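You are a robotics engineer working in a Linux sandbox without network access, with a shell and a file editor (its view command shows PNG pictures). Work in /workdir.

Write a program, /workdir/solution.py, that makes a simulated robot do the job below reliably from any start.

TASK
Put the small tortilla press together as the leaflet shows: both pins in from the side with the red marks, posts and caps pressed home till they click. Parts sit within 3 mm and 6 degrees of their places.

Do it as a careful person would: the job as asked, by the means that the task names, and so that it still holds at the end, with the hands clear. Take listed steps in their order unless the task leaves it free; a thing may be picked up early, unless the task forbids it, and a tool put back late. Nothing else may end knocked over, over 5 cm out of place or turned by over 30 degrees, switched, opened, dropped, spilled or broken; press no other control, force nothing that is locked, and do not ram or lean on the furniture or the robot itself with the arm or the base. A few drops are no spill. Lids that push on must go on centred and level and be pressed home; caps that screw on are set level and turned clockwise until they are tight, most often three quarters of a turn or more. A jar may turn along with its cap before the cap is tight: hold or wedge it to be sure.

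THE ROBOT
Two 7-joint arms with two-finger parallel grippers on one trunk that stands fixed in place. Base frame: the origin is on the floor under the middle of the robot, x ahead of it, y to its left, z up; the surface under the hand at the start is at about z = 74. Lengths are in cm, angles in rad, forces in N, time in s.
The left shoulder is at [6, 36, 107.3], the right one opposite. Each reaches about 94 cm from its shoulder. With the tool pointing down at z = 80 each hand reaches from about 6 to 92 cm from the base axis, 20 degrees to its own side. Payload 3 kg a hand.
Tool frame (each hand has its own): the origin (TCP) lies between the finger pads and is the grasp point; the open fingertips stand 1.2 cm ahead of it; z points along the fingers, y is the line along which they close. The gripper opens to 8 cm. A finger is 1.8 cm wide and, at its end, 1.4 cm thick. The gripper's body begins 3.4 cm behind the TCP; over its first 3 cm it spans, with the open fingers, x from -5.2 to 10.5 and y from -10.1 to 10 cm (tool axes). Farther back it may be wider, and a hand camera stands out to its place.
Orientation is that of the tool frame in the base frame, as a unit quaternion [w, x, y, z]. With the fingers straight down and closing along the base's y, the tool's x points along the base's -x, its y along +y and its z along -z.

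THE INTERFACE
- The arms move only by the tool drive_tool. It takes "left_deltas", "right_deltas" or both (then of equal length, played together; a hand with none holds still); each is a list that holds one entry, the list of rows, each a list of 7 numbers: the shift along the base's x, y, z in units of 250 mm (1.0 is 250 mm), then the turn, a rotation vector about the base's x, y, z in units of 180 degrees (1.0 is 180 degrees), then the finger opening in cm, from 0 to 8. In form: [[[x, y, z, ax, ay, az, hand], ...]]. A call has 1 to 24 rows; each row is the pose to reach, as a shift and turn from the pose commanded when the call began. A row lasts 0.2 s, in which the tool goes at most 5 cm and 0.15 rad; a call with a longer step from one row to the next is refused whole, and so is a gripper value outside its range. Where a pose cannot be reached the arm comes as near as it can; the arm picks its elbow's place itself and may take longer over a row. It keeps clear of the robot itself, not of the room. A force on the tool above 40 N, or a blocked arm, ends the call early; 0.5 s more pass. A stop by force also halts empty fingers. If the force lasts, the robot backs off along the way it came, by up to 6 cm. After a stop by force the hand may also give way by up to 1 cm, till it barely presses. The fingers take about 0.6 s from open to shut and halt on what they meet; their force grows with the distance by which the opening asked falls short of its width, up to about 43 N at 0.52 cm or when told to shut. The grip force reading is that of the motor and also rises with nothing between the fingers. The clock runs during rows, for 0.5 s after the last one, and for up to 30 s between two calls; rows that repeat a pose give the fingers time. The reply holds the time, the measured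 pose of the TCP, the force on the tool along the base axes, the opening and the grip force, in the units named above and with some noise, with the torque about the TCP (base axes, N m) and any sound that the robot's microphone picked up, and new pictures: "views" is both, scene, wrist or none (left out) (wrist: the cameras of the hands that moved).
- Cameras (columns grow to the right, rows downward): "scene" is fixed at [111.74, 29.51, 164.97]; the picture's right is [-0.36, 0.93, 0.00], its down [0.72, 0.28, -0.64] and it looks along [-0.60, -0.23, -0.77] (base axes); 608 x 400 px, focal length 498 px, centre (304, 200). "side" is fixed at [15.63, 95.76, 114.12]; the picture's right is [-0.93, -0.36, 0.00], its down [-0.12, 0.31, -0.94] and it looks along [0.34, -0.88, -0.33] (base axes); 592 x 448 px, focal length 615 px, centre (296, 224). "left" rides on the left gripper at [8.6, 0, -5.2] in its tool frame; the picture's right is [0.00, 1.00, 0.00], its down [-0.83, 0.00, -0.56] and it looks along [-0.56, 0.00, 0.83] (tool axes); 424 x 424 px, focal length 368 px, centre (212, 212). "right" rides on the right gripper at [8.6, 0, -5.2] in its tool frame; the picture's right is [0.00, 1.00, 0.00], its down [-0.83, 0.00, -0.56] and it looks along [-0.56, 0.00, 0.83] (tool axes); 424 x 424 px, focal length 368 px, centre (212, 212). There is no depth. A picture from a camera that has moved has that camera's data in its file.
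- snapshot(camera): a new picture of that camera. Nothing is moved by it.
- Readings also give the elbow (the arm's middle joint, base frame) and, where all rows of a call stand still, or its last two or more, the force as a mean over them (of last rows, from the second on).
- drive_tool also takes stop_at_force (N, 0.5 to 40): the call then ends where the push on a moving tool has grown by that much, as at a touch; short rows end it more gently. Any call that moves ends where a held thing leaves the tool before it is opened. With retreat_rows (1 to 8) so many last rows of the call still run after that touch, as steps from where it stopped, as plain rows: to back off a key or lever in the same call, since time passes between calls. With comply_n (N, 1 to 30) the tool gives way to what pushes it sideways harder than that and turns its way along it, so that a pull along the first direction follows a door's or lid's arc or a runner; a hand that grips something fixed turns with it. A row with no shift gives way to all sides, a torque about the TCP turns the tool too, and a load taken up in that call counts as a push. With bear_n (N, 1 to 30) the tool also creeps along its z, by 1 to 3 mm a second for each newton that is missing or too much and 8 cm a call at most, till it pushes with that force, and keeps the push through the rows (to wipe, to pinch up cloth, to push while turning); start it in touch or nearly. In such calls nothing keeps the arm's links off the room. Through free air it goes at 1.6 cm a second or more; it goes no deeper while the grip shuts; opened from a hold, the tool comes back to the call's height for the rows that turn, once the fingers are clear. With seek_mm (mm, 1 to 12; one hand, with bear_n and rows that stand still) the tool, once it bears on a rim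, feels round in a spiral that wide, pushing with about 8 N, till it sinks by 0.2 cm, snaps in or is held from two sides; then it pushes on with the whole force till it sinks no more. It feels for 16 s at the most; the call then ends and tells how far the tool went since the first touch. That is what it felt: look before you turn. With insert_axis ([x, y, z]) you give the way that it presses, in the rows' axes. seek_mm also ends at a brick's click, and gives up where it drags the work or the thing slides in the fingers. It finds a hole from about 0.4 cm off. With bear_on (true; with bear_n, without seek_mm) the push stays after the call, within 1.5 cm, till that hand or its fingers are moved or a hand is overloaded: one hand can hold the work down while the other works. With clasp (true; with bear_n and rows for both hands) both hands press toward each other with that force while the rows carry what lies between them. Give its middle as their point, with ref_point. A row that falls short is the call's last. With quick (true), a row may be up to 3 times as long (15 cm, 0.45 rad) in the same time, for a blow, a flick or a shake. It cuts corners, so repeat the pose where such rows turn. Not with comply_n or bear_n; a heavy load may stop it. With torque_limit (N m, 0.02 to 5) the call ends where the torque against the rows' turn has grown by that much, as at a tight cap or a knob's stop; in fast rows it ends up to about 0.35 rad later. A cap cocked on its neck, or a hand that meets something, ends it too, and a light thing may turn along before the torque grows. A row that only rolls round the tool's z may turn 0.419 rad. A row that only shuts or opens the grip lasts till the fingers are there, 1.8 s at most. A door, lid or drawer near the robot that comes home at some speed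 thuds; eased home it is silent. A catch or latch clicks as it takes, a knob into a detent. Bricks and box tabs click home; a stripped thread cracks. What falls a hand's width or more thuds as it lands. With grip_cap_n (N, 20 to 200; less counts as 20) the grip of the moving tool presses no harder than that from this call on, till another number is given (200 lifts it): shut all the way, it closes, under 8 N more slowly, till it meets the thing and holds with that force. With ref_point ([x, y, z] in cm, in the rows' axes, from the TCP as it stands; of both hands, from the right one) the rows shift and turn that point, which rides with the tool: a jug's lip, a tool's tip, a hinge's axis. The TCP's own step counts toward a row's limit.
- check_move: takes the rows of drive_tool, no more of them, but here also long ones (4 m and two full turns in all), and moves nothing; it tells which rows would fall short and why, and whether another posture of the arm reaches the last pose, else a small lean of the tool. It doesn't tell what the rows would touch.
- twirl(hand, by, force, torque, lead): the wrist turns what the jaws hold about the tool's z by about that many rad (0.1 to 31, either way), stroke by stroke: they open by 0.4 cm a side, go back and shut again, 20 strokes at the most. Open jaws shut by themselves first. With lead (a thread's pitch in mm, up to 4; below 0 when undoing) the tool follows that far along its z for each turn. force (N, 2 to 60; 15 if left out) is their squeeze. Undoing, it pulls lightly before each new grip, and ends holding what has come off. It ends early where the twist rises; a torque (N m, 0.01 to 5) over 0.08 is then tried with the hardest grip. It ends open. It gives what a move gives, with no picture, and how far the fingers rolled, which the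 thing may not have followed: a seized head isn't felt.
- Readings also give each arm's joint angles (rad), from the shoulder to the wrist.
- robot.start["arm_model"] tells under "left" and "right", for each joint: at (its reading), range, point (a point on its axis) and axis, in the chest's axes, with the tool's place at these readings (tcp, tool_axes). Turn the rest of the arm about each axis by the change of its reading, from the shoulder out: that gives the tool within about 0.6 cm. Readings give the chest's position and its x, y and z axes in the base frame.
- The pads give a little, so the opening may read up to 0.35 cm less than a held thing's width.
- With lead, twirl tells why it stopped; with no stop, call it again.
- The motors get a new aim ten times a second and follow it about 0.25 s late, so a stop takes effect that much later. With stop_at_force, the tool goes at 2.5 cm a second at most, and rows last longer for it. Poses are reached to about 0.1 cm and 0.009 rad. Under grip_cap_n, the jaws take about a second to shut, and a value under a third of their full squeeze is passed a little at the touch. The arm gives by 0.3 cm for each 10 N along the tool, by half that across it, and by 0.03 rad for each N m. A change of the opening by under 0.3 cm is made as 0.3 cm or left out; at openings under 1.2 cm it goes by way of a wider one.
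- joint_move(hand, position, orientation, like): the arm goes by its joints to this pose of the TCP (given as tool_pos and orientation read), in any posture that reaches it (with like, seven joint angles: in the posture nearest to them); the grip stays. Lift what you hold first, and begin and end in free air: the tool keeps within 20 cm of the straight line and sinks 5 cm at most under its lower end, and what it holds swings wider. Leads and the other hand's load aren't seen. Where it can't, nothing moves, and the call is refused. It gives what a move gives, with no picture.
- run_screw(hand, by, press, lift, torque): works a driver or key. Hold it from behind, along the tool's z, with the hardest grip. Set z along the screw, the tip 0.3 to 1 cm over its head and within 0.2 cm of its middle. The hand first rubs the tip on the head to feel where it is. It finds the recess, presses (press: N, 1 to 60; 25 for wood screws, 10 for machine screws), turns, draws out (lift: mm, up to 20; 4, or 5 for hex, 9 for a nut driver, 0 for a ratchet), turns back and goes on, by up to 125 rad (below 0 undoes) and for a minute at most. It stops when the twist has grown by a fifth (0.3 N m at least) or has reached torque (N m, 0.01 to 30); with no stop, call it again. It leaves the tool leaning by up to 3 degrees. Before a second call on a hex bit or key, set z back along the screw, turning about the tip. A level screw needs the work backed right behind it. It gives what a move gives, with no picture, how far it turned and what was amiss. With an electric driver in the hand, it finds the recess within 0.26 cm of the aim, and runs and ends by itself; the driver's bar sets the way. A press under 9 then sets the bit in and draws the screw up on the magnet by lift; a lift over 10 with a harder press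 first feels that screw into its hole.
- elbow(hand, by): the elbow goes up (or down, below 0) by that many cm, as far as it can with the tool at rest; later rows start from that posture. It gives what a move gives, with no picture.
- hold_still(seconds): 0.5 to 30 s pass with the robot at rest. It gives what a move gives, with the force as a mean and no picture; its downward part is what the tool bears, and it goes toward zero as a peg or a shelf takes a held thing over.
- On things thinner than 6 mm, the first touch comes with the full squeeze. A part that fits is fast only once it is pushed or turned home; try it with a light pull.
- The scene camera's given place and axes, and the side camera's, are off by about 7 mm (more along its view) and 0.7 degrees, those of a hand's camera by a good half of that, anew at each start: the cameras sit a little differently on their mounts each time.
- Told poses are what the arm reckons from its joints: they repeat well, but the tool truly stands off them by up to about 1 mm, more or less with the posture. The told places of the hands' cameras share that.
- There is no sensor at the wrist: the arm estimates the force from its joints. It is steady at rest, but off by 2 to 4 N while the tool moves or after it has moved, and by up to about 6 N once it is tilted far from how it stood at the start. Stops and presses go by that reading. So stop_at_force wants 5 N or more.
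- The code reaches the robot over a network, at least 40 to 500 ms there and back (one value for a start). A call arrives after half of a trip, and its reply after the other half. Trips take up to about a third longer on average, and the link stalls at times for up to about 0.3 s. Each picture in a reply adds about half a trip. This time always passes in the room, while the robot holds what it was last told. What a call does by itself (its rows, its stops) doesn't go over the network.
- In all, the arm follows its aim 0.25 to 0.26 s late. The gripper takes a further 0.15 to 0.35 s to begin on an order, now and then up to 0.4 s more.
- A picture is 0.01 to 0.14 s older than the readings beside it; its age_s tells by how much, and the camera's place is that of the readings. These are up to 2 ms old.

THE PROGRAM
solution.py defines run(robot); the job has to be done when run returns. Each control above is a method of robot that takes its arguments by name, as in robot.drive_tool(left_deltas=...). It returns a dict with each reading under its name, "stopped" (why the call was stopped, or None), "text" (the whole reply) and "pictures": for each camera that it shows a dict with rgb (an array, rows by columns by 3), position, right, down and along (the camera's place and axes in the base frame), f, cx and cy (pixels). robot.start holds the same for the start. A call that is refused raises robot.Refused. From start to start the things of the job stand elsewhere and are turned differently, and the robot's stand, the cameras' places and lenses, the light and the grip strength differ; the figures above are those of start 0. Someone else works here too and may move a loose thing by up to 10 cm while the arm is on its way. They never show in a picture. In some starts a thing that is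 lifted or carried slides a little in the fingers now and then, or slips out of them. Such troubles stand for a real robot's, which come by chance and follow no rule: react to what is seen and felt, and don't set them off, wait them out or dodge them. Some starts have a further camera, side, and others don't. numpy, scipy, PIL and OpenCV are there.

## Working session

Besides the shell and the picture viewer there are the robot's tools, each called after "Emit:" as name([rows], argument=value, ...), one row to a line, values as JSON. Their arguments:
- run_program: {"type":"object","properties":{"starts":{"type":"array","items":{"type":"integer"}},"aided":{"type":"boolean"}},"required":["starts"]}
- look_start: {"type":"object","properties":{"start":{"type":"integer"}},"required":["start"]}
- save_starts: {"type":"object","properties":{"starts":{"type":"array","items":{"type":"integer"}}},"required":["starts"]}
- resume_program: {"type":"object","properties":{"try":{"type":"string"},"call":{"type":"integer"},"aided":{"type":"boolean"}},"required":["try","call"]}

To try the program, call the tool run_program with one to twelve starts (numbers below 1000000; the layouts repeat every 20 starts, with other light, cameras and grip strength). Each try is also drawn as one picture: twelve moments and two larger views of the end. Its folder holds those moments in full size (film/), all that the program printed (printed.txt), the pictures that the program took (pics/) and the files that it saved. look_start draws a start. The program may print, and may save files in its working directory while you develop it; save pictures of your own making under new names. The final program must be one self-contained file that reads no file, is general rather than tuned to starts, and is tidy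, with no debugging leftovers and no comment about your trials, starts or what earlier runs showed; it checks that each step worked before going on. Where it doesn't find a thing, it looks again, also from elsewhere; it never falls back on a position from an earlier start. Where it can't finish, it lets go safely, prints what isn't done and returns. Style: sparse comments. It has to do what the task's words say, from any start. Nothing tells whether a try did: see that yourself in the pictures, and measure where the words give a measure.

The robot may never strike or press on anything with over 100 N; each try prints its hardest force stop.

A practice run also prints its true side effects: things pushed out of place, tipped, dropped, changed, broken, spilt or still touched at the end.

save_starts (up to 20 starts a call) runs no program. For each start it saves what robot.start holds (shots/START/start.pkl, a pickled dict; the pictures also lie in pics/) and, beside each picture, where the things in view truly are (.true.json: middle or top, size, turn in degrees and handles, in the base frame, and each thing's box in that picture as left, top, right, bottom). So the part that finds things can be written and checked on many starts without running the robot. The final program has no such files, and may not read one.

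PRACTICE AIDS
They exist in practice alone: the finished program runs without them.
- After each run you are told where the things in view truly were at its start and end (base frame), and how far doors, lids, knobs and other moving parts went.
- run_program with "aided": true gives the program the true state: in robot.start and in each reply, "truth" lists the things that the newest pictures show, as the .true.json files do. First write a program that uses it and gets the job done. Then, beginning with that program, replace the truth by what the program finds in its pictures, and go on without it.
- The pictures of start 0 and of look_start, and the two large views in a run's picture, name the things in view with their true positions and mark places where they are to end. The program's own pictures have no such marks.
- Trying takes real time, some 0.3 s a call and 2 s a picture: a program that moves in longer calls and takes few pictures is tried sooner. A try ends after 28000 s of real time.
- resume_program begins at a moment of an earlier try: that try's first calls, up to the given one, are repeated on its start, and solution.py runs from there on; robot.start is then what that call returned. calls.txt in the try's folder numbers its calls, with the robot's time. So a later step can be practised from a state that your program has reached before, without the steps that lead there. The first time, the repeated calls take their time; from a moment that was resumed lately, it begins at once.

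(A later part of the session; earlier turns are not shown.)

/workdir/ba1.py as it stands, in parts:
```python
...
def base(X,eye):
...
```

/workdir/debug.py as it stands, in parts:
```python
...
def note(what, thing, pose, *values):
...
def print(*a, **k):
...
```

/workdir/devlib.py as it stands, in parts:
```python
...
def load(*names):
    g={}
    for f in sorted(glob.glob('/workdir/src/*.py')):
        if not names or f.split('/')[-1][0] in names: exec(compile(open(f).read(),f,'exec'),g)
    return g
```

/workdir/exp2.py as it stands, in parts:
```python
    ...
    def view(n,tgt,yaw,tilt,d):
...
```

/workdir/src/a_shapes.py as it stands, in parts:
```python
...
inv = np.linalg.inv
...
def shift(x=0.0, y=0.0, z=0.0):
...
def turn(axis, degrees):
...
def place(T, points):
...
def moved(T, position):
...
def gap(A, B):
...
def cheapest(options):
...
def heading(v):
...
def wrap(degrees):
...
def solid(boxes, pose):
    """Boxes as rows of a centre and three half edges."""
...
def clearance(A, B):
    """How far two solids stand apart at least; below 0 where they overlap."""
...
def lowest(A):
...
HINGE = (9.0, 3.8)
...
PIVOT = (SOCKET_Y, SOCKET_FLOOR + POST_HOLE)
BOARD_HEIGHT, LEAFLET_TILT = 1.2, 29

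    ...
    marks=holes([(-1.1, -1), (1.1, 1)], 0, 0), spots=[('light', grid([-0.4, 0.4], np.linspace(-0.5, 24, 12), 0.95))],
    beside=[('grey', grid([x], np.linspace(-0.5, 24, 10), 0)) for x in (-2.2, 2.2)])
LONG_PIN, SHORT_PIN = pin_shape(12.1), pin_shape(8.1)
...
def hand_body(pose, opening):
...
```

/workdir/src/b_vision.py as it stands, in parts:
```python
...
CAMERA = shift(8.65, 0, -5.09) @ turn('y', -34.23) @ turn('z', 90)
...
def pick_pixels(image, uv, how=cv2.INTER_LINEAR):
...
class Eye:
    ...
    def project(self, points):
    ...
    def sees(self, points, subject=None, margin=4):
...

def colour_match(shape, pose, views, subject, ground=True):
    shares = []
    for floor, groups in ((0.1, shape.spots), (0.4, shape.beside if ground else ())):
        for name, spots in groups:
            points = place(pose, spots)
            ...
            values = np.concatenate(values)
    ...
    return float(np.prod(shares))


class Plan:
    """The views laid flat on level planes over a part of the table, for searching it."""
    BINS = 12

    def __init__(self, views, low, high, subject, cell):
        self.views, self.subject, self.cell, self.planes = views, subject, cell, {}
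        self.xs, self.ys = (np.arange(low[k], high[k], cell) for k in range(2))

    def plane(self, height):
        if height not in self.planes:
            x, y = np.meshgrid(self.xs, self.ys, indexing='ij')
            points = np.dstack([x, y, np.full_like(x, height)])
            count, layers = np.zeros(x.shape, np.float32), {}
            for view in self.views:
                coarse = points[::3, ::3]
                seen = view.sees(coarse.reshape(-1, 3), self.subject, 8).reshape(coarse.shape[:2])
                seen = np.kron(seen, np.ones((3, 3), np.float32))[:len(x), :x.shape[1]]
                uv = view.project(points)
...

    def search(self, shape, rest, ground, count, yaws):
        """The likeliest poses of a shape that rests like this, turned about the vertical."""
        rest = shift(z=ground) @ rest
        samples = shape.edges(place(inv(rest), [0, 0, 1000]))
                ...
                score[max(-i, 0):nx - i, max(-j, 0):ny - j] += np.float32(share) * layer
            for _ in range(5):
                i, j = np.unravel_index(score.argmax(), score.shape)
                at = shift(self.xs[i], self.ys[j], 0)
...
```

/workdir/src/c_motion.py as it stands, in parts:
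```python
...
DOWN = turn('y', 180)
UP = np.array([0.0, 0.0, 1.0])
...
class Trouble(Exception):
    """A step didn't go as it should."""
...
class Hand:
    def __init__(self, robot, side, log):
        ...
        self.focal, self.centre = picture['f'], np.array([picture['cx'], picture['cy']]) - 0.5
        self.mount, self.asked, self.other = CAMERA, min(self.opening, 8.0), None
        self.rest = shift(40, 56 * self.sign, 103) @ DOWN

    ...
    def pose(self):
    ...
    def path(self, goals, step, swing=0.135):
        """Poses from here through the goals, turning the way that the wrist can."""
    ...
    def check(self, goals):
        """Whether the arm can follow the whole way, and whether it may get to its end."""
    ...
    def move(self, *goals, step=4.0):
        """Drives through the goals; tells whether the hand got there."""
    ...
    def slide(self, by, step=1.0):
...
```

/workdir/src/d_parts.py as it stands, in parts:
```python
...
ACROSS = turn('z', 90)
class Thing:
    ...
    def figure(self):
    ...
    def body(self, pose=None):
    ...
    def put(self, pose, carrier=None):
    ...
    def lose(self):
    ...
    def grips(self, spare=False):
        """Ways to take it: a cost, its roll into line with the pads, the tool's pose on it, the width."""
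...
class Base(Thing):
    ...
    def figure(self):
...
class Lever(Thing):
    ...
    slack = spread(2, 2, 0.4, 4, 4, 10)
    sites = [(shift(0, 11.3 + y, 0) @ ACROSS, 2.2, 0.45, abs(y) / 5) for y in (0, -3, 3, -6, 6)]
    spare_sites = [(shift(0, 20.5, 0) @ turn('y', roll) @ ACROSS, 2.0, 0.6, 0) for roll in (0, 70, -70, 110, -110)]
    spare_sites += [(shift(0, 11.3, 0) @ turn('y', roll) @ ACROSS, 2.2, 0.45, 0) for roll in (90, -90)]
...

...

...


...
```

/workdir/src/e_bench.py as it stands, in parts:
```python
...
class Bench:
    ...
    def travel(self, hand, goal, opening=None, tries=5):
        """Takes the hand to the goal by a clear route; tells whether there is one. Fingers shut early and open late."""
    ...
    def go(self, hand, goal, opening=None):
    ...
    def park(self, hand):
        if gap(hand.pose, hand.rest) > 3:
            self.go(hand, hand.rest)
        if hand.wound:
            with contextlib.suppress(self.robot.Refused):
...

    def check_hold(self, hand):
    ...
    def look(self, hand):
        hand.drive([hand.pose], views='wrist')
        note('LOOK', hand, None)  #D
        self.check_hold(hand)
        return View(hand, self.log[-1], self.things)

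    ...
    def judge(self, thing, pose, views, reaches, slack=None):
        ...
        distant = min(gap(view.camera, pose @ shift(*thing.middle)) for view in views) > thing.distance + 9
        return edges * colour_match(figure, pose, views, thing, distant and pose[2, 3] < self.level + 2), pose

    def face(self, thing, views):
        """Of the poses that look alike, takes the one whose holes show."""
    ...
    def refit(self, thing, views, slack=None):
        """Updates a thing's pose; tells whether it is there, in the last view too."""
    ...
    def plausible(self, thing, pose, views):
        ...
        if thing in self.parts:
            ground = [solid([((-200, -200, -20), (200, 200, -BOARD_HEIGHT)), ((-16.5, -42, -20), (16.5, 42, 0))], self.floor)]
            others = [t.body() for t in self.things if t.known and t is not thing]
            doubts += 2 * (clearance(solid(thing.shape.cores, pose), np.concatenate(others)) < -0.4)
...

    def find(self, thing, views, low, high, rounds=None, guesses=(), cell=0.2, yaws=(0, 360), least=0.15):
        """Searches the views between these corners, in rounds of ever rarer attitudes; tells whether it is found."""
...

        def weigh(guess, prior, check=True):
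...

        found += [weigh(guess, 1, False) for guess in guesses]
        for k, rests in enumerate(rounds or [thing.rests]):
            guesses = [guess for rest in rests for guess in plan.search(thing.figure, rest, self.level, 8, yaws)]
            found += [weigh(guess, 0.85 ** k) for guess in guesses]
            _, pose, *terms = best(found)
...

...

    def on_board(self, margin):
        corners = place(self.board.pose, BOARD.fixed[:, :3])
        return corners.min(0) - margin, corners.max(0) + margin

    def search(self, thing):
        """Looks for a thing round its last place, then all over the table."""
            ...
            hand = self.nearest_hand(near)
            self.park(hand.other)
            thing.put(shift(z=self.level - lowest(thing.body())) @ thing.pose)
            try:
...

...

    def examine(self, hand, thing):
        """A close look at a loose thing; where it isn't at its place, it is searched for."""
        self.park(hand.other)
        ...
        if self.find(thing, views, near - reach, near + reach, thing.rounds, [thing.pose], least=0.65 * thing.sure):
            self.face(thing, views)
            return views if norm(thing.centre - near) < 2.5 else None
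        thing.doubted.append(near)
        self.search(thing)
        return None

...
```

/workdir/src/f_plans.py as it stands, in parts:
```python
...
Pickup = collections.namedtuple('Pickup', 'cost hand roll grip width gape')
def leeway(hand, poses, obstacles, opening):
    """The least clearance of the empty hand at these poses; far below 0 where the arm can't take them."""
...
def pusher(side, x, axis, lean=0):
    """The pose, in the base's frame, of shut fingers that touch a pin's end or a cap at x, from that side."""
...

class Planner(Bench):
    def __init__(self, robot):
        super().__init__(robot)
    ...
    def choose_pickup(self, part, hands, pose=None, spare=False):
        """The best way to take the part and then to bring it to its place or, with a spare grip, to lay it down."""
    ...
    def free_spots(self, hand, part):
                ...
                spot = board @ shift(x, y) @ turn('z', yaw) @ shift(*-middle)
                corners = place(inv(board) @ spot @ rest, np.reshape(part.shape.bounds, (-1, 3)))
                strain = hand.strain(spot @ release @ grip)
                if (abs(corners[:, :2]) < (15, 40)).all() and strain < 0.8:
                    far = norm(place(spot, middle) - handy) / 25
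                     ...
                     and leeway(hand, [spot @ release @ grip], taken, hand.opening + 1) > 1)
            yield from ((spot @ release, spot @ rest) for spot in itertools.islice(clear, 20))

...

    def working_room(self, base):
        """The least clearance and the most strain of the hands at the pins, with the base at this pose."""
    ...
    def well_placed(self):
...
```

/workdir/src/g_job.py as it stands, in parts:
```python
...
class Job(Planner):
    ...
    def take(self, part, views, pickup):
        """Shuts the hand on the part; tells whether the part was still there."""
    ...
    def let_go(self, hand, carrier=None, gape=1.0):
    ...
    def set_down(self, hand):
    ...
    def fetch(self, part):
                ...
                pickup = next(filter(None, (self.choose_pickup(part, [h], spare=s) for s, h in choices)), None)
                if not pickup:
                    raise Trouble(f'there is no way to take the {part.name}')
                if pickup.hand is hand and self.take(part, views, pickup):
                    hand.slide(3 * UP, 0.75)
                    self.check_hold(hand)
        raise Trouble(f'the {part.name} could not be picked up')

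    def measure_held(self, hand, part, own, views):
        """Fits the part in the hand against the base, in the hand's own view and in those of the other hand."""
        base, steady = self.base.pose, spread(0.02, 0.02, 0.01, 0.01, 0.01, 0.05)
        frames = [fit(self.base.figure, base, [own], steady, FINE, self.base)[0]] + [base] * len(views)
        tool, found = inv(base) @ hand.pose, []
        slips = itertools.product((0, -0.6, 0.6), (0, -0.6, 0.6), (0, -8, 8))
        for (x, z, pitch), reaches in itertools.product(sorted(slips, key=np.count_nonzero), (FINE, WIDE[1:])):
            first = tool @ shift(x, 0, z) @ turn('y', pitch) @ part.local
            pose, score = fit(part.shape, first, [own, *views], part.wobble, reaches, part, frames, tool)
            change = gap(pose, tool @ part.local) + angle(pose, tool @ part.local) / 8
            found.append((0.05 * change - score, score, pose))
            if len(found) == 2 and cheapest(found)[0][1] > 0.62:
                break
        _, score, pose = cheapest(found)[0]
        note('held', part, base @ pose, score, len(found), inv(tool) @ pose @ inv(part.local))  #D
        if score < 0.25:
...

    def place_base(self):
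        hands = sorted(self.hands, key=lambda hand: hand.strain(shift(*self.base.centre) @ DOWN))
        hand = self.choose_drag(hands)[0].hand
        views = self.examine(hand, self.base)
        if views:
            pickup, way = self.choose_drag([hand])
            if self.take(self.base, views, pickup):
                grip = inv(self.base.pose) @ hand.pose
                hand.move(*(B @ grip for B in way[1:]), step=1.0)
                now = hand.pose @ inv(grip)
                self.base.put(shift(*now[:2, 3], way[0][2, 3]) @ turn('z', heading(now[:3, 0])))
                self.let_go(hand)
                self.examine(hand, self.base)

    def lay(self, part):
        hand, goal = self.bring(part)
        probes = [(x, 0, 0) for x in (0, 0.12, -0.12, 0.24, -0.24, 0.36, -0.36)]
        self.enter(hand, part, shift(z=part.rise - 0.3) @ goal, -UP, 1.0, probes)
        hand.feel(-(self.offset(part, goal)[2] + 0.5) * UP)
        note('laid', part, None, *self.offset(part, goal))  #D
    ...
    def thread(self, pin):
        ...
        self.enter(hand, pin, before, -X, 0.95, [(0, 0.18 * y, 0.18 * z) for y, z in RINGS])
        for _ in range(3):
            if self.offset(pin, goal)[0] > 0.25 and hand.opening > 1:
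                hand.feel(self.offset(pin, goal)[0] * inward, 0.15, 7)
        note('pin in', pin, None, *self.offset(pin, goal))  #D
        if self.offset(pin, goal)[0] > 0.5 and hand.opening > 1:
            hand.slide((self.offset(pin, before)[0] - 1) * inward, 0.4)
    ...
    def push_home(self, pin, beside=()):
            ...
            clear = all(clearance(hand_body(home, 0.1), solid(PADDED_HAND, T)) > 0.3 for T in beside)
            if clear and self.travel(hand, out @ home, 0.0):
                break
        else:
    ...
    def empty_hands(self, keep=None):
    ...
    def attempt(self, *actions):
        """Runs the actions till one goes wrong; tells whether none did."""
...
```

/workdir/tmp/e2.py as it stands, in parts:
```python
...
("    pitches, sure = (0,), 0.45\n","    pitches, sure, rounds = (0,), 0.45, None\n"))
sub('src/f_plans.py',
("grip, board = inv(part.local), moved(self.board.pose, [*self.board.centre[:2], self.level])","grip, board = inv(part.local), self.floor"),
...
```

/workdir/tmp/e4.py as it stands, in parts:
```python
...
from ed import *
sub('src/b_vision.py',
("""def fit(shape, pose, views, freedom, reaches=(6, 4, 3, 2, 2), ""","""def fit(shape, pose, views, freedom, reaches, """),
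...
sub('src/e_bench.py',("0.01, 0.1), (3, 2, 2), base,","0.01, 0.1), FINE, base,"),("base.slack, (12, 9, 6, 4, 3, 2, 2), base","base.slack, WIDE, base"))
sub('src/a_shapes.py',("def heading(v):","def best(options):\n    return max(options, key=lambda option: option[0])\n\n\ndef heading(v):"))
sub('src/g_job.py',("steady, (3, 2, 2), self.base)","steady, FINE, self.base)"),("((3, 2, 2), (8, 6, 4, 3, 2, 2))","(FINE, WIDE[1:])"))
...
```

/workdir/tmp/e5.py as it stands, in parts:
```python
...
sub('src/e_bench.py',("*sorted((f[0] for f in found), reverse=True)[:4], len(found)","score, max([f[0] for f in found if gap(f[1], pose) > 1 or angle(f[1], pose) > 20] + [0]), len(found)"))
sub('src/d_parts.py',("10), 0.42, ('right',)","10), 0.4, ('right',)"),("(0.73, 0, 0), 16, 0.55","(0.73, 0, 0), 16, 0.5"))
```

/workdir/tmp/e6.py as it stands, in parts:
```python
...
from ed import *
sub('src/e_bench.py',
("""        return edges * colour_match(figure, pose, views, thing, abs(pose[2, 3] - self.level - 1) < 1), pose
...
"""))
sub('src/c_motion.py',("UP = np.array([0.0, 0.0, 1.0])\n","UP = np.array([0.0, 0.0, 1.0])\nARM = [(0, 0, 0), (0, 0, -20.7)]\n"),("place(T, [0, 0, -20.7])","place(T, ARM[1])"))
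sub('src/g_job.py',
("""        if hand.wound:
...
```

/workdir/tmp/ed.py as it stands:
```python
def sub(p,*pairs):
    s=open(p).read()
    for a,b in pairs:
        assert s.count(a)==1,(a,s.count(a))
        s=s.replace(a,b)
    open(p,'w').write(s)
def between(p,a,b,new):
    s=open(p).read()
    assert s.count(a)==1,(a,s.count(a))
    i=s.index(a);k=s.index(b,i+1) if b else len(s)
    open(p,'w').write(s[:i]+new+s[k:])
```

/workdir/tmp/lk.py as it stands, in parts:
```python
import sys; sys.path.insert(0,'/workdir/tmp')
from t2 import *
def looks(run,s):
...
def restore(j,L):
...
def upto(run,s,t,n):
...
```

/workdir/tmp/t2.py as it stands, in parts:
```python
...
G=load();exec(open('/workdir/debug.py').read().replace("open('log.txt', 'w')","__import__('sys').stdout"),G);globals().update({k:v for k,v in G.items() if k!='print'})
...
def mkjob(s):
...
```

```bash
cd /workdir; for d in runs/022_* runs/023_*; do awk -v d=$d '/ study .*post/{st=$5" "$7" "$8" "$9} / see base/{sb=$0} / held .*post/{h=$0} / probe .*post/{p=$5" "$6; n++} /post down/{sub(/.*ERR/,"",h); sub(/.*ERR/,"",sb); print d, "n",n, "probe",p, "study",st, "post",h,"base",sb; n=0}' $d/log.txt; done | sed -E 's/  +/ /g; s/tilt [0-9]+//g; s/runs.//'
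```

```text
022_start1 n 7 probe 0.09 -0.05 study 2 0.08 0.05 0.04 post [0.04 0.03 0.07]  base [ 0.03 -0.04 0.07] 
022_start1 n 1 probe 0.00 0.00 study 2 0.08 0.05 0.04 post [0.03 0.01 0.05]  base [ 0.03 -0.05 0.06] 
022_start12 n 3 probe -0.00 -0.10 study 2 0.06 0.06 0.04 post [-0.04 -0.01 0.04]  base [ 0.03 -0.01 0.07] 
022_start12 n 5 probe -0.09 -0.05 study 2 0.06 0.06 0.04 post [-0. -0.04 0.11]  base [-0.03 -0.02 0.08] 
022_start9 n 1 probe 0.00 0.00 study 2 0.06 0.07 0.04 post [ 0.03 -0.08 0.13]  base [-0.06 -0.04 0.11] 
023_start11 n 1 probe 0.00 0.00 study 2 0.05 0.06 0.04 post [-0.07 -0.07 0.15]  base [-0.02 -0. 0.12] 
023_start11 n 1 probe 0.00 0.00 study 1 0.06 0.27 0.08 post [-0.16 -0.09 0.01]  base [-0.08 -0.08 0.03] 
023_start15 n 1 probe 0.00 0.00 study 2 0.06 0.07 0.05 post [-0.08 -0.16 0.01]  base [-0.08 -0.11 0.03] 
023_start15 n 1 probe 0.00 0.00 study 2 0.07 0.06 0.04 post [ 0.07 -0.07 0.07]  base [0. 0.02 0.04] 
023_start19 n 1 probe 0.00 0.00 study 2 0.07 0.06 0.05 post [-0. 0.01 0.06]  base [ 0. -0.02 0.09] 
023_start19 n 1 probe 0.00 0.00 study 2 0.07 0.07 0.04 post [-0.03 0.03 0.06]  base [ 0. -0.03 0.09] 
023_start3 n 1 probe 0.00 0.00 study 1 0.06 0.18 0.07 post [ 0.07 0.01 -0.01]  base [ 0.06 -0.02 0.03] 
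023_start3 n 1 probe 0.00 0.00 study 2 0.07 0.06 0.04 post [-0.02 -0.03 0.01]  base [0.06 0. 0.02] 
023_start7 n 5 probe -0.09 -0.05 study 1 0.05 0.18 0.07 post [-0.01 0.07 0.01]  base [-0.04 0.13 0.1 ] 
023_start7 n 5 probe -0.09 -0.05 study 1 0.05 0.18 0.07 post [-0.02 0.1 0.08]  base [-0.02 0.13 0.11] 
023_start9 n 3 probe -0.00 -0.10 study 2 0.06 0.07 0.04 post [ 0.05 -0.04 0.08]  base [-0.01 0.05 0.09] 
023_start9 n 1 probe 0.00 0.00 study 2 0.12 0.08 0.04 post [-0.04 0.01 0.21]  base [-0.06 0. 0.12] 
```

```bash
cd /workdir; mkdir -p old/src_023; cp src/*.py old/src_023/; cat > tmp/e.py <<'E'
import sys; sys.path.insert(0,'/workdir/tmp')
from ed import *
S='/workdir/src/'
sub(S+'d_parts.py',
("""    sites = [(shift(0, 11.3 + y, 0) @ ACROSS, 2.2, 0.45, abs(y) / 5) for y in (0, -3, 3, -6, 6)]
""","""    sites = [(shift(0, 11.3 + y, 0) @ ACROSS, 2.2, back, abs(y) / 5 + back - 0.45)
             for y in (0, -3, 3, -6, 6) for back in (0.45, 0.8, 1.15)]
"""))
sub(S+'b_vision.py',
("""        self.xs, self.ys = (np.arange(low[k], high[k], cell) for k in range(2))
""","""        self.xs, self.ys = (np.arange(low[k], high[k], cell) for k in range(2))
        self.points = np.dstack(np.meshgrid(self.xs, self.ys, 0, indexing='ij'))
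"""),
("""            x, y = np.meshgrid(self.xs, self.ys, indexing='ij')
            points = np.dstack([x, y, np.full_like(x, height)])
            count, layers = np.zeros(x.shape, np.float32), {}
""","""            points = self.points + [0, 0, height]
            count, layers = np.zeros(points.shape[:2], np.float32), {}
"""),
("[:len(x), :x.shape[1]]","[:len(self.xs), :len(self.ys)]"),
("""    def search(self, shape, rest, ground, count, yaws):
        \"\"\"The likeliest poses of a shape that rests like this, turned about the vertical.\"\"\"
""","""    def search(self, shape, rest, ground, area, yaws, count=8):
        \"\"\"The likeliest poses of a shape that rests like this in the area, turned about the vertical.\"\"\"
"""),
("""            for _ in range(5):
                i, j = np.unravel""","""            score *= area
            for _ in range(5):
                i, j = np.unravel"""))
sub(S+'c_motion.py',
("""        self.mount, self.asked, self.other = CAMERA, min(self.opening, 8.0), None
""","""        self.mount, self.asked, self.other, self.lookouts = CAMERA, min(self.opening, 8.0), None, []
"""))
sub(S+'e_bench.py',
("""        if gap(hand.pose, hand.rest) > 3:
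            self.go(hand, hand.rest)
        if hand.wound:""","""        \"\"\"Takes the hand to its rest, if need be back by way of the places that it has looked from.\"\"\"
        while gap(hand.pose, hand.rest) > 3 and not self.travel(hand, hand.rest, tries=30):
            if not hand.lookouts:
                raise Trouble(f'the {hand.side} hand has no clear way back')
            T = hand.lookouts.pop()
            if self.room(hand, T, self.obstacles(hand)) > 1.5:
                self.travel(hand, T)
        hand.lookouts.clear()
        if hand.wound:"""),
("""        note('LOOK', hand, None)  #D
""","""        note('LOOK', hand, None)  #D
        hand.lookouts.append(hand.pose)
"""),
("""        found += [weigh(guess, 1, False) for guess in guesses]
        for k, rests in enumerate(rounds or [thing.rests]):
            guesses = [guess for rest in rests for guess in plan.search(thing.figure, rest, self.level, 8, yaws)]
""","""        def area(rest):
            if thing not in self.parts:
                return True
            over_board = (abs(place(inv(self.floor), plan.points)[..., :2]) < BOARD_HALF).all(2)
            return over_board ^ (lowest(thing.body(rest)) < -BOARD_HEIGHT / 2)

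        found += [weigh(guess, 1, False) for guess in guesses]
        for k, rests in enumerate(rounds or [thing.rests]):
            guesses = [T for rest in rests for T in plan.search(thing.figure, rest, self.level, area(rest), yaws)]
"""),
("""            ground = [solid([((-200, -200, -20), (200, 200, -BOARD_HEIGHT)), ((-16.5, -42, -20), (16.5, 42, 0))], self.floor)]
""","""            table, board = ((-200, -200, -20), (200, 200, -BOARD_HEIGHT)), ((*-BOARD_HALF, -20), (*BOARD_HALF, 0))
            ground = [solid([table, board], self.floor)]
"""),
("""            self.face(thing, views)
            return views""","""            self.face(thing, views)
            for other in self.neighbours(thing):
                self.refit(other, views)
            return views"""),
("""    def examine(self, hand, thing):
""","""    def neighbours(self, thing):
        \"\"\"The loose parts that lie close by the thing, the nearest first.\"\"\"
        loose = [part for part in self.parts if part.known and part.carrier is None and part is not thing]
        return [part for room, part in cheapest((clearance(p.body(), thing.body()), p) for p in loose) if room < 4]

    def examine(self, hand, thing):
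"""))
sub(S+'a_shapes.py',
("BOARD_HEIGHT, LEAFLET_TILT = 1.2, 29","BOARD_HALF, BOARD_HEIGHT, LEAFLET_TILT = np.array([16.5, 42]), 1.2, 29"))
sub(S+'f_plans.py',
("(abs(corners[:, :2]) < (15, 40)).all()","(abs(corners[:, :2]) < BOARD_HALF - 1.5).all()"),
("itertools.islice(clear, 20)","itertools.islice(clear, 60)"))
between(S+'f_plans.py',"    def working_room(self, base):",None,'''    def awkwardness(self, base):
        """Below 1 where both hands have the room and the reach to work at the pins, with the base at this pose."""
        poses = [(self.left, shift(-6.6, *HINGE) @ turn('x', -34) @ DOWN @ shift(z=-1), 1.7),
                 (self.left, pusher(-1, -5, PIVOT), 0.1), (self.right, pusher(1, 4.6, PIVOT, 20), 0.1)]
        for pin in self.pins:
            poses += [(self.right, shift(x) @ pin.seat @ DOWN @ shift(z=-0.5), 1.7) for x in (3, pin.length + 1)]
        obstacles = np.concatenate([t.body() for t in (self.leaflet, self.lever) if t.known and t.carrier is None])
        room = min(clearance(hand_body(base @ T, opening), obstacles) for _, T, opening in poses)
        strain = max(hand.strain(base @ T) for hand, T, _ in poses)
        return max(1.08 - room / 4, strain / 0.85, abs(wrap(heading(base[:3, 0]) + 90)) / 25)

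    def base_places(self, others):
        """Better places on the board for a base that stands awkwardly, its red side to the right hand."""
        now, board, places = self.base.pose, self.floor, []
        limit, square = self.awkwardness(now), heading(-board[:3, 1])
        yaws = (square, square - 10, square + 10, heading(now[:3, 0])) if limit > 1 else ()
        for x, y, yaw in itertools.product(np.arange(-7, 7.1, 1.0), np.arange(-12, 12.1, 2.0), yaws):
            T = shift(*place(board, [x, y, 0])[:2], now[2, 3]) @ turn('z', yaw)
            bad = self.awkwardness(T)
            if bad < limit - 0.1 and clearance(self.base.body(T), others) > 1:
                cost = gap(T, now) / 10 + abs(wrap(yaw - square)) / 50 + bad ** 2 + 10 * max(0, bad - 0.88)
                places.append((cost, T))
        return [T for _, T in cheapest(places)[:25]]

    def choose_drag(self, hands):
        """A grip on the base and a way to slide and turn it to a better place, if there is one."""
        now, gape = self.base.pose, 1.1
        others = self.obstacles(self.left, [self.base, *self.base.mounted], other=False)[1:]
        on_top = self.obstacles(self.left, [self.base, *self.posts], other=False)
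        for T, hand in itertools.product(self.base_places(others), hands):
            for way in slides(now, T):
                if min(clearance(self.base.body(B), others) for B in way[1:]) < 0.4:
                    continue
                pickups = [Pickup(cost + max(hand.strain(B @ grip) for B in way), hand, roll, grip, width, gape)
                           for cost, roll, grip, width in self.base.grips()]
                for pickup in cheapest(pickups):
                    if (leeway(hand, [B @ pickup.grip for B in way], others, pickup.width + gape) > 0.02
                            and leeway(hand, [now @ pickup.grip], on_top, pickup.width + gape) > 0.02):
                        return pickup, way
        return None
''')
sub(S+'f_plans.py',
("""class Planner(Bench):
""",'''def slides(start, end):
    """Ways over level ground from one pose to another, with the turn last, first or halfway."""
    least = wrap(heading(end[:3, 0]) - heading(start[:3, 0]))
    turns = [least, least - np.copysign(360, least)] if abs(least) > 120 else [least]
    spots = np.linspace(start[:3, 3], end[:3, 3], 7)
    for k, by in itertools.product((6, 0, 3), turns):
        turned = [moved(turn('z', yaw) @ start, spots[k]) for yaw in np.linspace(0, by, int(abs(by) / 10) + 2)]
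        yield [moved(start, spot) for spot in spots[:k]] + turned + [moved(end, spot) for spot in spots[k + 1:]]


class Planner(Bench):
'''))
between(S+'g_job.py',"    def place_base(self):","    def lay(self, part):",'''    def place_base(self):
        """Slides and turns the base where it stands awkwardly and a better place can be had."""
        for _ in range(3):
            drag = self.choose_drag(sorted(self.hands, key=lambda h: h.strain(shift(*self.base.centre) @ DOWN)))
            if not drag:
                return
            hand = drag[0].hand
            self.empty_hands()
            views = self.examine(hand, self.base)
            drag = views and self.choose_drag([hand])
            if drag and self.take(self.base, views, drag[0]):
                grip, way = inv(self.base.pose) @ hand.pose, drag[1]
                hand.move(*(B @ grip for B in way[1:]), step=1.0)
                now = hand.pose @ inv(grip)
                self.base.put(shift(*now[:2, 3], way[0][2, 3]) @ turn('z', heading(now[:3, 0])))
                self.let_go(hand)
                self.examine(hand, self.base)

''')
sub(S+'g_job.py',
("""        for _ in range(3):
            if part not in (*self.posts, self.lever) and not self.well_placed():
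                self.empty_hands()
                self.place_base()
""","""        if part not in (*self.posts, self.lever):
            self.place_base()
"""),
("""        self.park(hand.other)
        release, rest = self.choose_spot""","""        with contextlib.suppress(Trouble):
            self.park(hand.other)
        release, rest = self.choose_spot"""),
("""                if not pickup:
                    raise Trouble(f'there is no way to take the {part.name}')
                if pickup.hand is hand and self.take(part, views, pickup):
                    hand.slide(3 * UP, 0.75)
                    self.check_hold(hand)
        raise Trouble(f'the {part.name} could not be picked up')
""","""                if not pickup:
                    self.make_room(part)
                elif pickup.hand is hand and self.take(part, views, pickup):
                    self.lift(hand)
        raise Trouble(f'the {part.name} could not be picked up')

    def lift(self, hand):
        hand.slide(3 * UP, 0.75)
        self.check_hold(hand)

    def make_room(self, part):
        \"\"\"Lays a loose part that is in the fingers' way elsewhere.\"\"\"
        for other in self.neighbours(part):
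            pickup = self.choose_pickup(other, self.hands, spare=True)
            views = pickup and self.examine(pickup.hand, other)
            pickup = views and self.choose_pickup(other, [pickup.hand], spare=True)
            if pickup and self.take(other, views, pickup):
                self.lift(pickup.hand)
                self.set_down(pickup.hand)
                return
        raise Trouble(f'there is no way to take the {part.name}')
"""),
("""            if clear and self.travel(hand, out @ home, 0.0):
""","""            if clear and self.travel(hand, out @ home, 0.0) and hand.check([shift(*-0.6 * base[:3, 0]) @ home])[0]:
"""),
("""        for _ in range(3):
            if self.attempt(self.back_off, self.empty_hands, self.back_off):
                return
""","""        for _ in range(3):
            if all([self.attempt(action) for action in (self.back_off, self.empty_hands, self.back_off)]):
                return
"""))
E
python3 tmp/e.py && ./build.sh; cd tmp; cat > v.py <<'E'
from lk import *
import time
f=G['_fmt']
j,V,Ls=upto(23,7,9999,2)
t=time.time();d=j.choose_drag(j.hands);print(time.time()-t,d and (d[0].hand.side,d[0].cost,[f(T) for T in d[1][::5]],f(d[1][-1]),j.awkwardness(d[1][-1])))
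j,V,Ls=upto(23,9,727,2)
p=j.choose_pickup(j.lever,j.hands);print(p and (p.cost,p.hand.side,f(p.roll),f(p.grip),p.gape))
j,V,Ls=upto(23,19,409,2);G['_J'][:]=[j]
print([p.name for p in j.neighbours(j.pins[0])]);j.refit(j.lever,V);p=j.choose_pickup(j.pins[0],j.hands);print(p and (p.cost,p.hand.side,f(p.roll),f(p.grip),p.gape))
for run in (22,23):
  Ls=looks(run,9);j=mkjob(9);V=[restore(j,L) for L in Ls[:4]]
  restore(j,[L for L in Ls if L['reply']['time']>75][0])
  for t in j.parts[3:]+j.posts: t.lose()
  j.find(j.lever,V,*j.on_board(9))
E
python3 v.py
```

```text
1842 solution.py
1.2335243225097656 ('left', np.float64(0.13697556549684642), ['[41.77 17.16 75.30 | -0.1 -0.1 94.6]', '[42.10 13.07 75.30 | -0.1 -0.1 94.6]', '[42.17 12.25 75.30 | -0.1 -0.2 133.9]', '[42.17 12.25 75.30 | 0.0 0.2 -177.0]', '[42.17 12.25 75.30 | -0.1 0.2 -127.9]'], '[42.17 12.25 75.30 | -0.1 0.1 -88.7]', np.float64(0.7771761169650451))
(np.float64(1.5619941895533578), 'right', '[-0.00 -0.00 -0.00 | 0.0 -10.0 0.0]', '[-0.00 11.30 0.80 | -127.3 127.3 0.0]', 1.8)
['lever']
408s refit lever @[ 46.73 -23.3   76.29] 178 0.88 0.95  ERR [ 0.03 -0.   -0.01] tilt 0
(np.float64(1.8271357898359868), 'right', '[0.00 0.00 0.00 | 0.0 0.0 0.0]', '[-0.55 0.00 0.90 | 0.0 180.0 0.0]', 0.6)
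104s find lever @[70.83 -6.86 77.1 ] 3 0.34 0.30 30  ERR [ 0.23 -4.66  0.5 ] tilt 16
111s find lever @[70.63 -2.23 76.73] 6 0.30 0.28 30  ERR [ 0.03 -0.03  0.13] tilt 16
```

```bash
cd /workdir; cat > tmp/e.py <<'E'
import sys; sys.path.insert(0,'/workdir/tmp')
from ed import *
S='/workdir/src/'
between(S+'b_vision.py',"def colour_match(","class Plan:",'''def colour_match(groups, pose, views, subject, least, counts=lambda points: True):
    """How well the groups of spots show their colours, from 1 down to the least for each that doesn't."""
    match = 1.0
    for name, spots in groups:
        points = place(pose, spots)
        values = np.concatenate([pick_pixels(view.colours[name], view.project(points)[None])[0]
                                 [view.sees(points, subject) & counts(points)] for view in views])
        match *= least + (1 - least) * min(1.0, values.mean() / 0.8) if len(values) else 1
    return match


''')
sub(S+'a_shapes.py',("for x in (-2.2, 2.2)])","for x in (-2.7, 2.7)])"))
sub(S+'e_bench.py',
("""        return edges * colour_match(figure, pose, views, thing, distant and pose[2, 3] < self.level + 2), pose
""","""        colours = colour_match(figure.spots, pose, views, thing, 0.1)
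        if thing not in self.parts:
            colours *= colour_match(figure.beside, pose, views, thing, 0.4)
        elif distant and pose[2, 3] < self.level + 2:
            colours *= colour_match(figure.beside, pose, views, thing, 0.4, self.over_board)
        return edges * colours, pose
"""),
("""            if thing not in self.parts:
                return True
            over_board = (abs(place(inv(self.floor), plan.points)[..., :2]) < BOARD_HALF).all(2)
            return over_board ^ (lowest(thing.body(rest)) < -BOARD_HEIGHT / 2)
""","""            return thing not in self.parts or self.over_board(plan.points) ^ (lowest(thing.body(rest)) < -0.6)
"""),
("""    def on_board(self, margin):
""","""    def over_board(self, points, margin=1.5):
        return (abs(place(inv(self.floor), points)[..., :2]) < BOARD_HALF - margin).all(-1)

    def on_board(self, margin):
"""),
("self.over_board(plan.points) ^","self.over_board(plan.points, 0) ^"),
)
sub(S+'f_plans.py',
("""                corners = place(inv(board) @ spot @ rest, np.reshape(part.shape.bounds, (-1, 3)))
""","""                corners = place(spot @ rest, np.reshape(part.shape.bounds, (-1, 3)))
"""),
("(abs(corners[:, :2]) < BOARD_HALF - 1.5).all() and","self.over_board(corners).all() and"))
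E
python3 tmp/e.py && ./build.sh; cd tmp; cat > v.py <<'E'
from lk import *
for run,s in ((22,9),(23,9),(22,12),(23,7),(23,3),(23,19)):
  Ls=looks(run,s);j=mkjob(s);V=[restore(j,L) for L in Ls[:4]]
  restore(j,[L for L in Ls if L['reply']['time']>80][0]);j.log.extend(L['reply'] for L in Ls[:4])
  for t in j.parts[3:]+j.posts: t.lose()
  for t in (j.lever,*j.posts,*j.pins): j.find(t,V,*j.on_board(9))
E
python3 v.py | grep -v post
```

```text
1847 solution.py
18s find lever @[70.6  -2.19 76.77] 6 0.87 0.55 30  ERR [0.   0.01 0.17] tilt 16
18s find long pin @[ 58.44 -14.37  76.39] 92 0.44 0.40 14  ERR [0.02 0.03 0.19] tilt 90
18s find short pin @[ 51.59 -15.97  76.1 ] 93 0.39 0.28 14  ERR [ 0.15  0.13 -0.1 ] tilt 90
18s find lever @[70.65 -2.24 76.7 ] 6 0.87 0.57 30  ERR [ 0.05 -0.04  0.1 ] tilt 16
18s find long pin @[ 58.5  -14.36  76.23] 91 0.44 0.36 14  ERR [0.09 0.04 0.04] tilt 90
18s find short pin @[ 51.54 -16.03  76.22] 93 0.45 0.29 14  ERR [0.11 0.06 0.03] tilt 90
16s find lever @[57.68 -8.84 76.9 ] -177 0.87 0.60 30  ERR [-0.02  0.06  0.3 ] tilt 21
16s find long pin @[ 45.36 -13.62  76.27] 91 0.39 0.32 14  ERR [0.05 0.08 0.08] tilt 90
16s find short pin @[ 38.43 -15.28  76.05] 93 0.42 0.30 14  ERR [ 0.1   0.12 -0.14] tilt 90
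14s find lever @[ 37.66 -19.09  76.55] 101 0.74 0.63 30  ERR [0.06 0.01 0.25] tilt 0
14s find long pin @[45.49 -6.37 76.2 ] 92 0.50 0.41 14  ERR [ 0.07 -0.07  0.  ] tilt 90
14s find short pin @[38.62 -8.25 76.35] 94 0.40 0.29 14  ERR [ 0.08 -0.05  0.16] tilt 90
17s find lever @[ 63.79 -15.85  76.7 ] -14 0.91 0.67 30  ERR [ 0.19  0.05 -0.2 ] tilt 0
17s find long pin @[ 54.92 -17.85  76.17] 91 0.38 0.38 14  ERR [ 0.31 -1.35 -0.03] tilt 90
17s find short pin @[ 47.71 -18.19  76.07] 93 0.42 0.27 14  ERR [-0.02  0.11 -0.11] tilt 90
20s find lever @[ 46.79 -23.27  76.67] 178 0.94 0.83 30  ERR [0.09 0.03 0.37] tilt 0
20s find long pin @[ 43.11 -16.02  76.06] 90 0.41 0.33 14  ERR [ 0.01  0.08 -0.14] tilt 90
20s find short pin @[ 36.1  -17.47  76.3 ] 92 0.41 0.26 14  ERR [0.09 0.13 0.12] tilt 90
```

Emit:
run_program(starts=[7,9,11,19,4,5,6,8], aided=true)

```text
start 7: the program ran to its end; ended at 858 s after 462 calls; force stops 0; side effects: none; picture: runs/024_start7/film.png
truly, at the start (base frame, cm): press base middle [42.6, 17.1, 77.7], turned 94.0 degrees; press lid middle [52.4, 55.2, 76.9], turned 124.0 degrees; press lever middle [37.6, -19.1, 76.3], turned 100.0 degrees; long hinge pin middle [45.4, -5.7, 76.2], turned -179.0 degrees; short lever pin middle [38.5, -7.6, 76.2], turned -179.0 degrees; press post middle [31.6, 34.1, 79.2], turned -89.0 degrees; press post middle [32.2, 6.1, 79.2], turned -89.0 degrees; pin cap middle [44.6, 39.4, 76.4], turned 1.0 degrees; pin cap middle [37.6, 39.2, 76.4], turned 1.0 degrees; grey work board middle [42.9, 20.4, 75.1], turned -89.0 degrees; tortilla press leaflet middle [72.9, 15.9, 87.3], turned -90.0 degrees
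truly, at the end (base frame, cm): press base middle [41.2, 12.4, 77.7], turned -89.0 degrees; press lid middle [43.5, 12.4, 79.7], turned -89.0 degrees; press lever middle [44.0, 12.6, 82.6], turned -89.0 degrees; long hinge pin middle [51.0, 12.3, 79.0], turned -179.0 degrees; short lever pin middle [32.3, 12.2, 82.6], turned 0.0 degrees; press post middle [32.2, 14.4, 80.3], turned 91.0 degrees; press post middle [32.3, 10.2, 80.3], turned 90.0 degrees; pin cap middle [51.0, 18.5, 79.0], turned 1.0 degrees; pin cap middle [32.2, 16.4, 82.6], turned 0.0 degrees
Trouble: the short pin slipped out of the right hand.
The press is together.

start 9: the program ran to its end; ended at 997 s after 421 calls; force stops 0; side effects: none; picture: runs/024_start9/film.png
truly, at the start (base frame, cm): press base middle [55.6, 12.3, 77.7], turned -90.0 degrees; press lid middle [56.5, 45.6, 76.9], turned -89.0 degrees; press lever middle [70.6, -2.2, 76.6], turned 6.0 degrees; long hinge pin middle [58.4, -13.8, 76.2], turned -180.0 degrees; short lever pin middle [51.4, -15.5, 76.2], turned -180.0 degrees; press post middle [45.3, 26.3, 79.2], turned -90.0 degrees; press post middle [45.4, -1.7, 79.2], turned -90.0 degrees; pin cap middle [58.4, 31.3, 76.4], turned 0.0 degrees; pin cap middle [51.4, 31.3, 76.4], turned 0.0 degrees; grey work board middle [56.4, 12.3, 75.1], turned -90.0 degrees; tortilla press leaflet middle [86.5, 9.2, 87.3], turned -91.0 degrees
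truly, at the end (base frame, cm): press base middle [55.5, 12.3, 77.7], turned -90.0 degrees; press lid middle [57.8, 12.4, 79.7], turned -90.0 degrees; press lever middle [70.3, -2.3, 76.3], turned 6.0 degrees; long hinge pin middle [60.9, -10.3, 75.9], turned 81.0 degrees; short lever pin middle [51.4, -15.5, 76.2], turned -180.0 degrees; press post middle [46.5, 14.4, 80.3], turned -90.0 degrees; press post middle [46.5, 10.2, 80.3], turned -90.0 degrees; pin cap middle [58.4, 31.3, 76.4], turned 0.0 degrees; pin cap middle [51.4, 31.3, 76.4], turned 0.0 degrees
Trouble: the long pin slipped out of the right hand.
Trouble: there is no way to take the long pin.
Trouble: the fingers met something on their way to the long pin.
Trouble: the fingers met something on their way to the long pin.
Trouble: the fingers met something on their way to the long pin.
Trouble: the fingers met something on their way to the long pin.
Trouble: the fingers met something on their way to the long pin.
Trouble: the fingers met something on their way to the long pin.
Trouble: the fingers met something on their way to the long pin.
Not done: long pin, long pin's cap, lever, short pin, short pin's cap.

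start 11: the program ran to its end; ended at 964 s after 474 calls; force stops 0; side effects: none; picture: runs/024_start11/film.png
truly, at the start (base frame, cm): press base middle [37.1, 0.6, 77.7], turned 85.0 degrees; press lid middle [47.0, 40.2, 76.9], turned 106.0 degrees; press lever middle [54.3, -19.1, 76.9], turned 1.0 degrees; long hinge pin middle [43.6, -24.3, 76.2], turned 178.0 degrees; short lever pin middle [36.5, -25.8, 76.2], turned 178.0 degrees; press post middle [31.9, 16.3, 79.2], turned -92.0 degrees; press post middle [31.0, -11.7, 79.2], turned -92.0 degrees; pin cap middle [45.1, 20.8, 76.4], turned -2.0 degrees; pin cap middle [38.1, 21.1, 76.4], turned -2.0 degrees; tortilla press leaflet middle [72.6, 0.6, 87.3], turned -89.0 degrees; grey work board middle [42.4, 1.9, 75.1], turned -92.0 degrees
truly, at the end (base frame, cm): press base middle [38.3, 1.0, 77.7], turned -83.0 degrees; press lid middle [40.5, 1.2, 79.7], turned -82.0 degrees; press lever middle [41.1, 1.2, 82.6], turned -83.0 degrees; long hinge pin middle [48.0, 2.0, 79.0], turned -173.0 degrees; short lever pin middle [29.4, -0.3, 82.6], turned -173.0 degrees; press post middle [29.6, -2.2, 80.3], turned 97.0 degrees; press post middle [29.1, 1.9, 80.3], turned 97.0 degrees; pin cap middle [47.2, 8.2, 79.0], turned 7.0 degrees; pin cap middle [28.9, 3.9, 82.6], turned 7.0 degrees
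Trouble: the left hand was stopped on its way.
The press is together.

start 19: the program ran to its end; ended at 889 s after 424 calls; force stops 0; side effects: none; picture: runs/024_start19/film.png
truly, at the start (base frame, cm): press base middle [45.6, 15.3, 77.7], turned -88.0 degrees; press lid middle [43.3, 44.7, 76.9], turned 14.0 degrees; press lever middle [46.7, -23.3, 76.3], turned 178.0 degrees; long hinge pin middle [43.1, -15.5, 76.2], turned 178.0 degrees; short lever pin middle [36.0, -17.0, 76.2], turned 178.0 degrees; press post middle [31.5, 25.0, 79.2], turned -92.0 degrees; press post middle [30.6, -2.9, 79.2], turned -92.0 degrees; pin cap middle [44.8, 29.6, 76.4], turned -2.0 degrees; pin cap middle [37.8, 29.8, 76.4], turned -2.0 degrees; tortilla press leaflet middle [71.8, 15.7, 87.3], turned -89.0 degrees; grey work board middle [42.0, 10.7, 75.1], turned -92.0 degrees
truly, at the end (base frame, cm): press base middle [40.4, 10.9, 77.7], turned -89.0 degrees; press lid middle [42.7, 11.0, 79.7], turned -89.0 degrees; press lever middle [43.2, 10.9, 82.6], turned -90.0 degrees; long hinge pin middle [50.2, 11.0, 79.0], turned -179.0 degrees; short lever pin middle [31.4, 10.6, 82.6], turned -179.0 degrees; press post middle [31.3, 12.8, 80.3], turned -89.0 degrees; press post middle [31.4, 8.6, 80.3], turned -89.0 degrees; pin cap middle [50.1, 17.3, 78.9], turned 1.0 degrees; pin cap middle [31.3, 14.9, 82.5], turned 1.0 degrees
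The press is together.

start 4: the program ran to its end; ended at 921 s after 452 calls; force stops 0; side effects: none; picture: runs/024_start4/film.png
truly, at the start (base frame, cm): press base middle [57.0, 3.4, 77.7], turned -91.0 degrees; press lid middle [61.7, 38.5, 76.9], turned 131.0 degrees; press lever middle [71.1, -22.1, 76.8], turned 172.0 degrees; long hinge pin middle [59.4, -22.8, 76.2], turned 179.0 degrees; short lever pin middle [52.3, -24.4, 76.2], turned 179.0 degrees; press post middle [47.0, 17.5, 79.2], turned -91.0 degrees; press post middle [46.6, -10.5, 79.2], turned -91.0 degrees; pin cap middle [60.1, 22.3, 76.4], turned -1.0 degrees; pin cap middle [53.1, 22.4, 76.4], turned -1.0 degrees; grey work board middle [57.8, 3.4, 75.1], turned -91.0 degrees; tortilla press leaflet middle [86.1, 8.9, 87.3], turned -90.0 degrees
truly, at the end (base frame, cm): press base middle [52.9, 3.4, 77.7], turned -82.0 degrees; press lid middle [55.1, 3.8, 79.7], turned -82.0 degrees; press lever middle [55.6, 3.8, 82.6], turned -82.0 degrees; long hinge pin middle [62.6, 4.7, 79.0], turned -172.0 degrees; short lever pin middle [44.0, 2.1, 82.6], turned -171.0 degrees; press post middle [43.7, 4.3, 80.3], turned -81.0 degrees; press post middle [44.3, 0.1, 80.3], turned -81.0 degrees; pin cap middle [61.7, 10.8, 79.0], turned 8.0 degrees; pin cap middle [43.3, 6.2, 82.6], turned 9.0 degrees
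The press is together.

start 5: the program ran to its end; ended at 903 s after 510 calls; force stops 0; side effects: none; picture: runs/024_start5/film.png
truly, at the start (base frame, cm): press base middle [46.8, 2.6, 77.7], turned -89.0 degrees; press lid middle [52.5, 36.8, 76.9], turned 135.0 degrees; press lever middle [35.7, -28.3, 76.3], turned 177.0 degrees; long hinge pin middle [49.9, -23.5, 76.2], turned -179.0 degrees; short lever pin middle [42.9, -25.3, 76.2], turned -179.0 degrees; press post middle [36.5, 16.5, 79.2], turned -89.0 degrees; press post middle [36.8, -11.5, 79.2], turned -89.0 degrees; pin cap middle [49.5, 21.7, 76.4], turned 1.0 degrees; pin cap middle [42.5, 21.6, 76.4], turned 1.0 degrees; grey work board middle [47.6, 2.6, 75.1], turned -89.0 degrees; tortilla press leaflet middle [77.0, -0.6, 87.3], turned -88.0 degrees
truly, at the end (base frame, cm): press base middle [43.1, 2.6, 77.7], turned -88.0 degrees; press lid middle [45.4, 2.7, 79.7], turned -89.0 degrees; press lever middle [45.9, 2.6, 82.6], turned -89.0 degrees; long hinge pin middle [53.0, 2.7, 79.0], turned -178.0 degrees; short lever pin middle [34.1, 2.2, 82.6], turned -178.0 degrees; press post middle [34.1, 4.4, 80.3], turned -88.0 degrees; press post middle [34.2, 0.2, 80.3], turned -88.0 degrees; pin cap middle [52.8, 8.9, 79.0], turned 2.0 degrees; pin cap middle [34.0, 6.4, 82.6], turned 2.0 degrees
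Trouble: the lid slipped out of the left hand.
Trouble: the left hand has no clear way.
The press is together.

start 6: the program ran to its end; ended at 1246 s after 597 calls; force stops 2, the hardest at 40 N; side effects: none; picture: runs/024_start6/film.png
truly, at the start (base frame, cm): press base middle [46.6, 13.8, 77.7], turned -92.0 degrees; press lid middle [55.3, 50.9, 76.9], turned 74.0 degrees; press lever middle [57.6, -13.0, 76.9], turned 178.0 degrees; long hinge pin middle [48.6, -12.4, 76.2], turned 178.0 degrees; short lever pin middle [41.5, -13.9, 76.2], turned 178.0 degrees; press post middle [36.8, 28.1, 79.2], turned -92.0 degrees; press post middle [36.0, 0.1, 79.2], turned -92.0 degrees; pin cap middle [50.0, 32.7, 76.4], turned -2.0 degrees; pin cap middle [43.0, 32.9, 76.4], turned -2.0 degrees; grey work board middle [47.4, 13.8, 75.1], turned -92.0 degrees; tortilla press leaflet middle [77.9, 10.1, 87.3], turned -90.0 degrees
truly, at the end (base frame, cm): press base middle [43.7, 14.1, 77.7], turned -91.0 degrees; press lid middle [45.8, 14.1, 79.7], turned -91.0 degrees; press lever middle [46.5, 14.3, 82.6], turned -91.0 degrees; long hinge pin middle [53.4, 13.8, 79.0], turned 179.0 degrees; short lever pin middle [34.7, 14.2, 82.6], turned 179.0 degrees; press post middle [34.7, 16.4, 80.3], turned -92.0 degrees; press post middle [34.6, 12.2, 80.3], turned -91.0 degrees; pin cap middle [53.5, 20.1, 78.9], turned -1.0 degrees; pin cap middle [34.8, 18.4, 82.6], turned -1.0 degrees
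Trouble: the long pin's cap does not go onto its pin.
Trouble: the right hand was stopped on its way.
Trouble: the right hand was stopped on its way.
Trouble: the right hand was stopped on its way.
Trouble: the right hand was stopped on its way.
The press is together.

start 8: the program ran to its end; ended at 1071 s after 557 calls; force stops 0; side effects: none; picture: runs/024_start8/film.png
truly, at the start (base frame, cm): press base middle [55.6, 15.0, 77.7], turned -91.0 degrees; press lid middle [65.0, 45.7, 76.9], turned -5.0 degrees; press lever middle [67.2, -11.6, 76.9], turned 179.0 degrees; long hinge pin middle [58.1, -11.2, 76.2], turned 180.0 degrees; short lever pin middle [51.1, -12.8, 76.2], turned 180.0 degrees; press post middle [45.5, 29.1, 79.2], turned -91.0 degrees; press post middle [45.3, 1.1, 79.2], turned -91.0 degrees; pin cap middle [58.7, 34.0, 76.4], turned -1.0 degrees; pin cap middle [51.7, 34.0, 76.4], turned -1.0 degrees; tortilla press leaflet middle [85.8, 4.8, 87.3], turned -91.0 degrees; grey work board middle [56.4, 15.0, 75.1], turned -91.0 degrees
truly, at the end (base frame, cm): press base middle [50.8, 15.2, 77.7], turned -90.0 degrees; press lid middle [53.1, 15.3, 79.7], turned -90.0 degrees; press lever middle [53.6, 15.2, 82.6], turned -90.0 degrees; long hinge pin middle [60.6, 15.1, 79.0], turned -180.0 degrees; short lever pin middle [48.3, -6.3, 75.9], turned 102.0 degrees; press post middle [41.8, 17.3, 80.3], turned -90.0 degrees; press post middle [41.8, 13.1, 80.3], turned -90.0 degrees; pin cap middle [60.6, 21.3, 79.0], turned 0.0 degrees; pin cap middle [51.7, 34.0, 76.4], turned -1.0 degrees
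Trouble: the short pin slipped out of the right hand.
Trouble: the fingers met something on their way to the short pin.
Trouble: the fingers met something on their way to the short pin.
Trouble: the fingers met something on their way to the short pin.
Trouble: the fingers met something on their way to the short pin.
Trouble: the fingers met something on their way to the short pin.
Trouble: the fingers met something on their way to the short pin.
Trouble: the fingers met something on their way to the short pin.
Trouble: the fingers met something on their way to the short pin.
Not done: short pin, short pin's cap.
```

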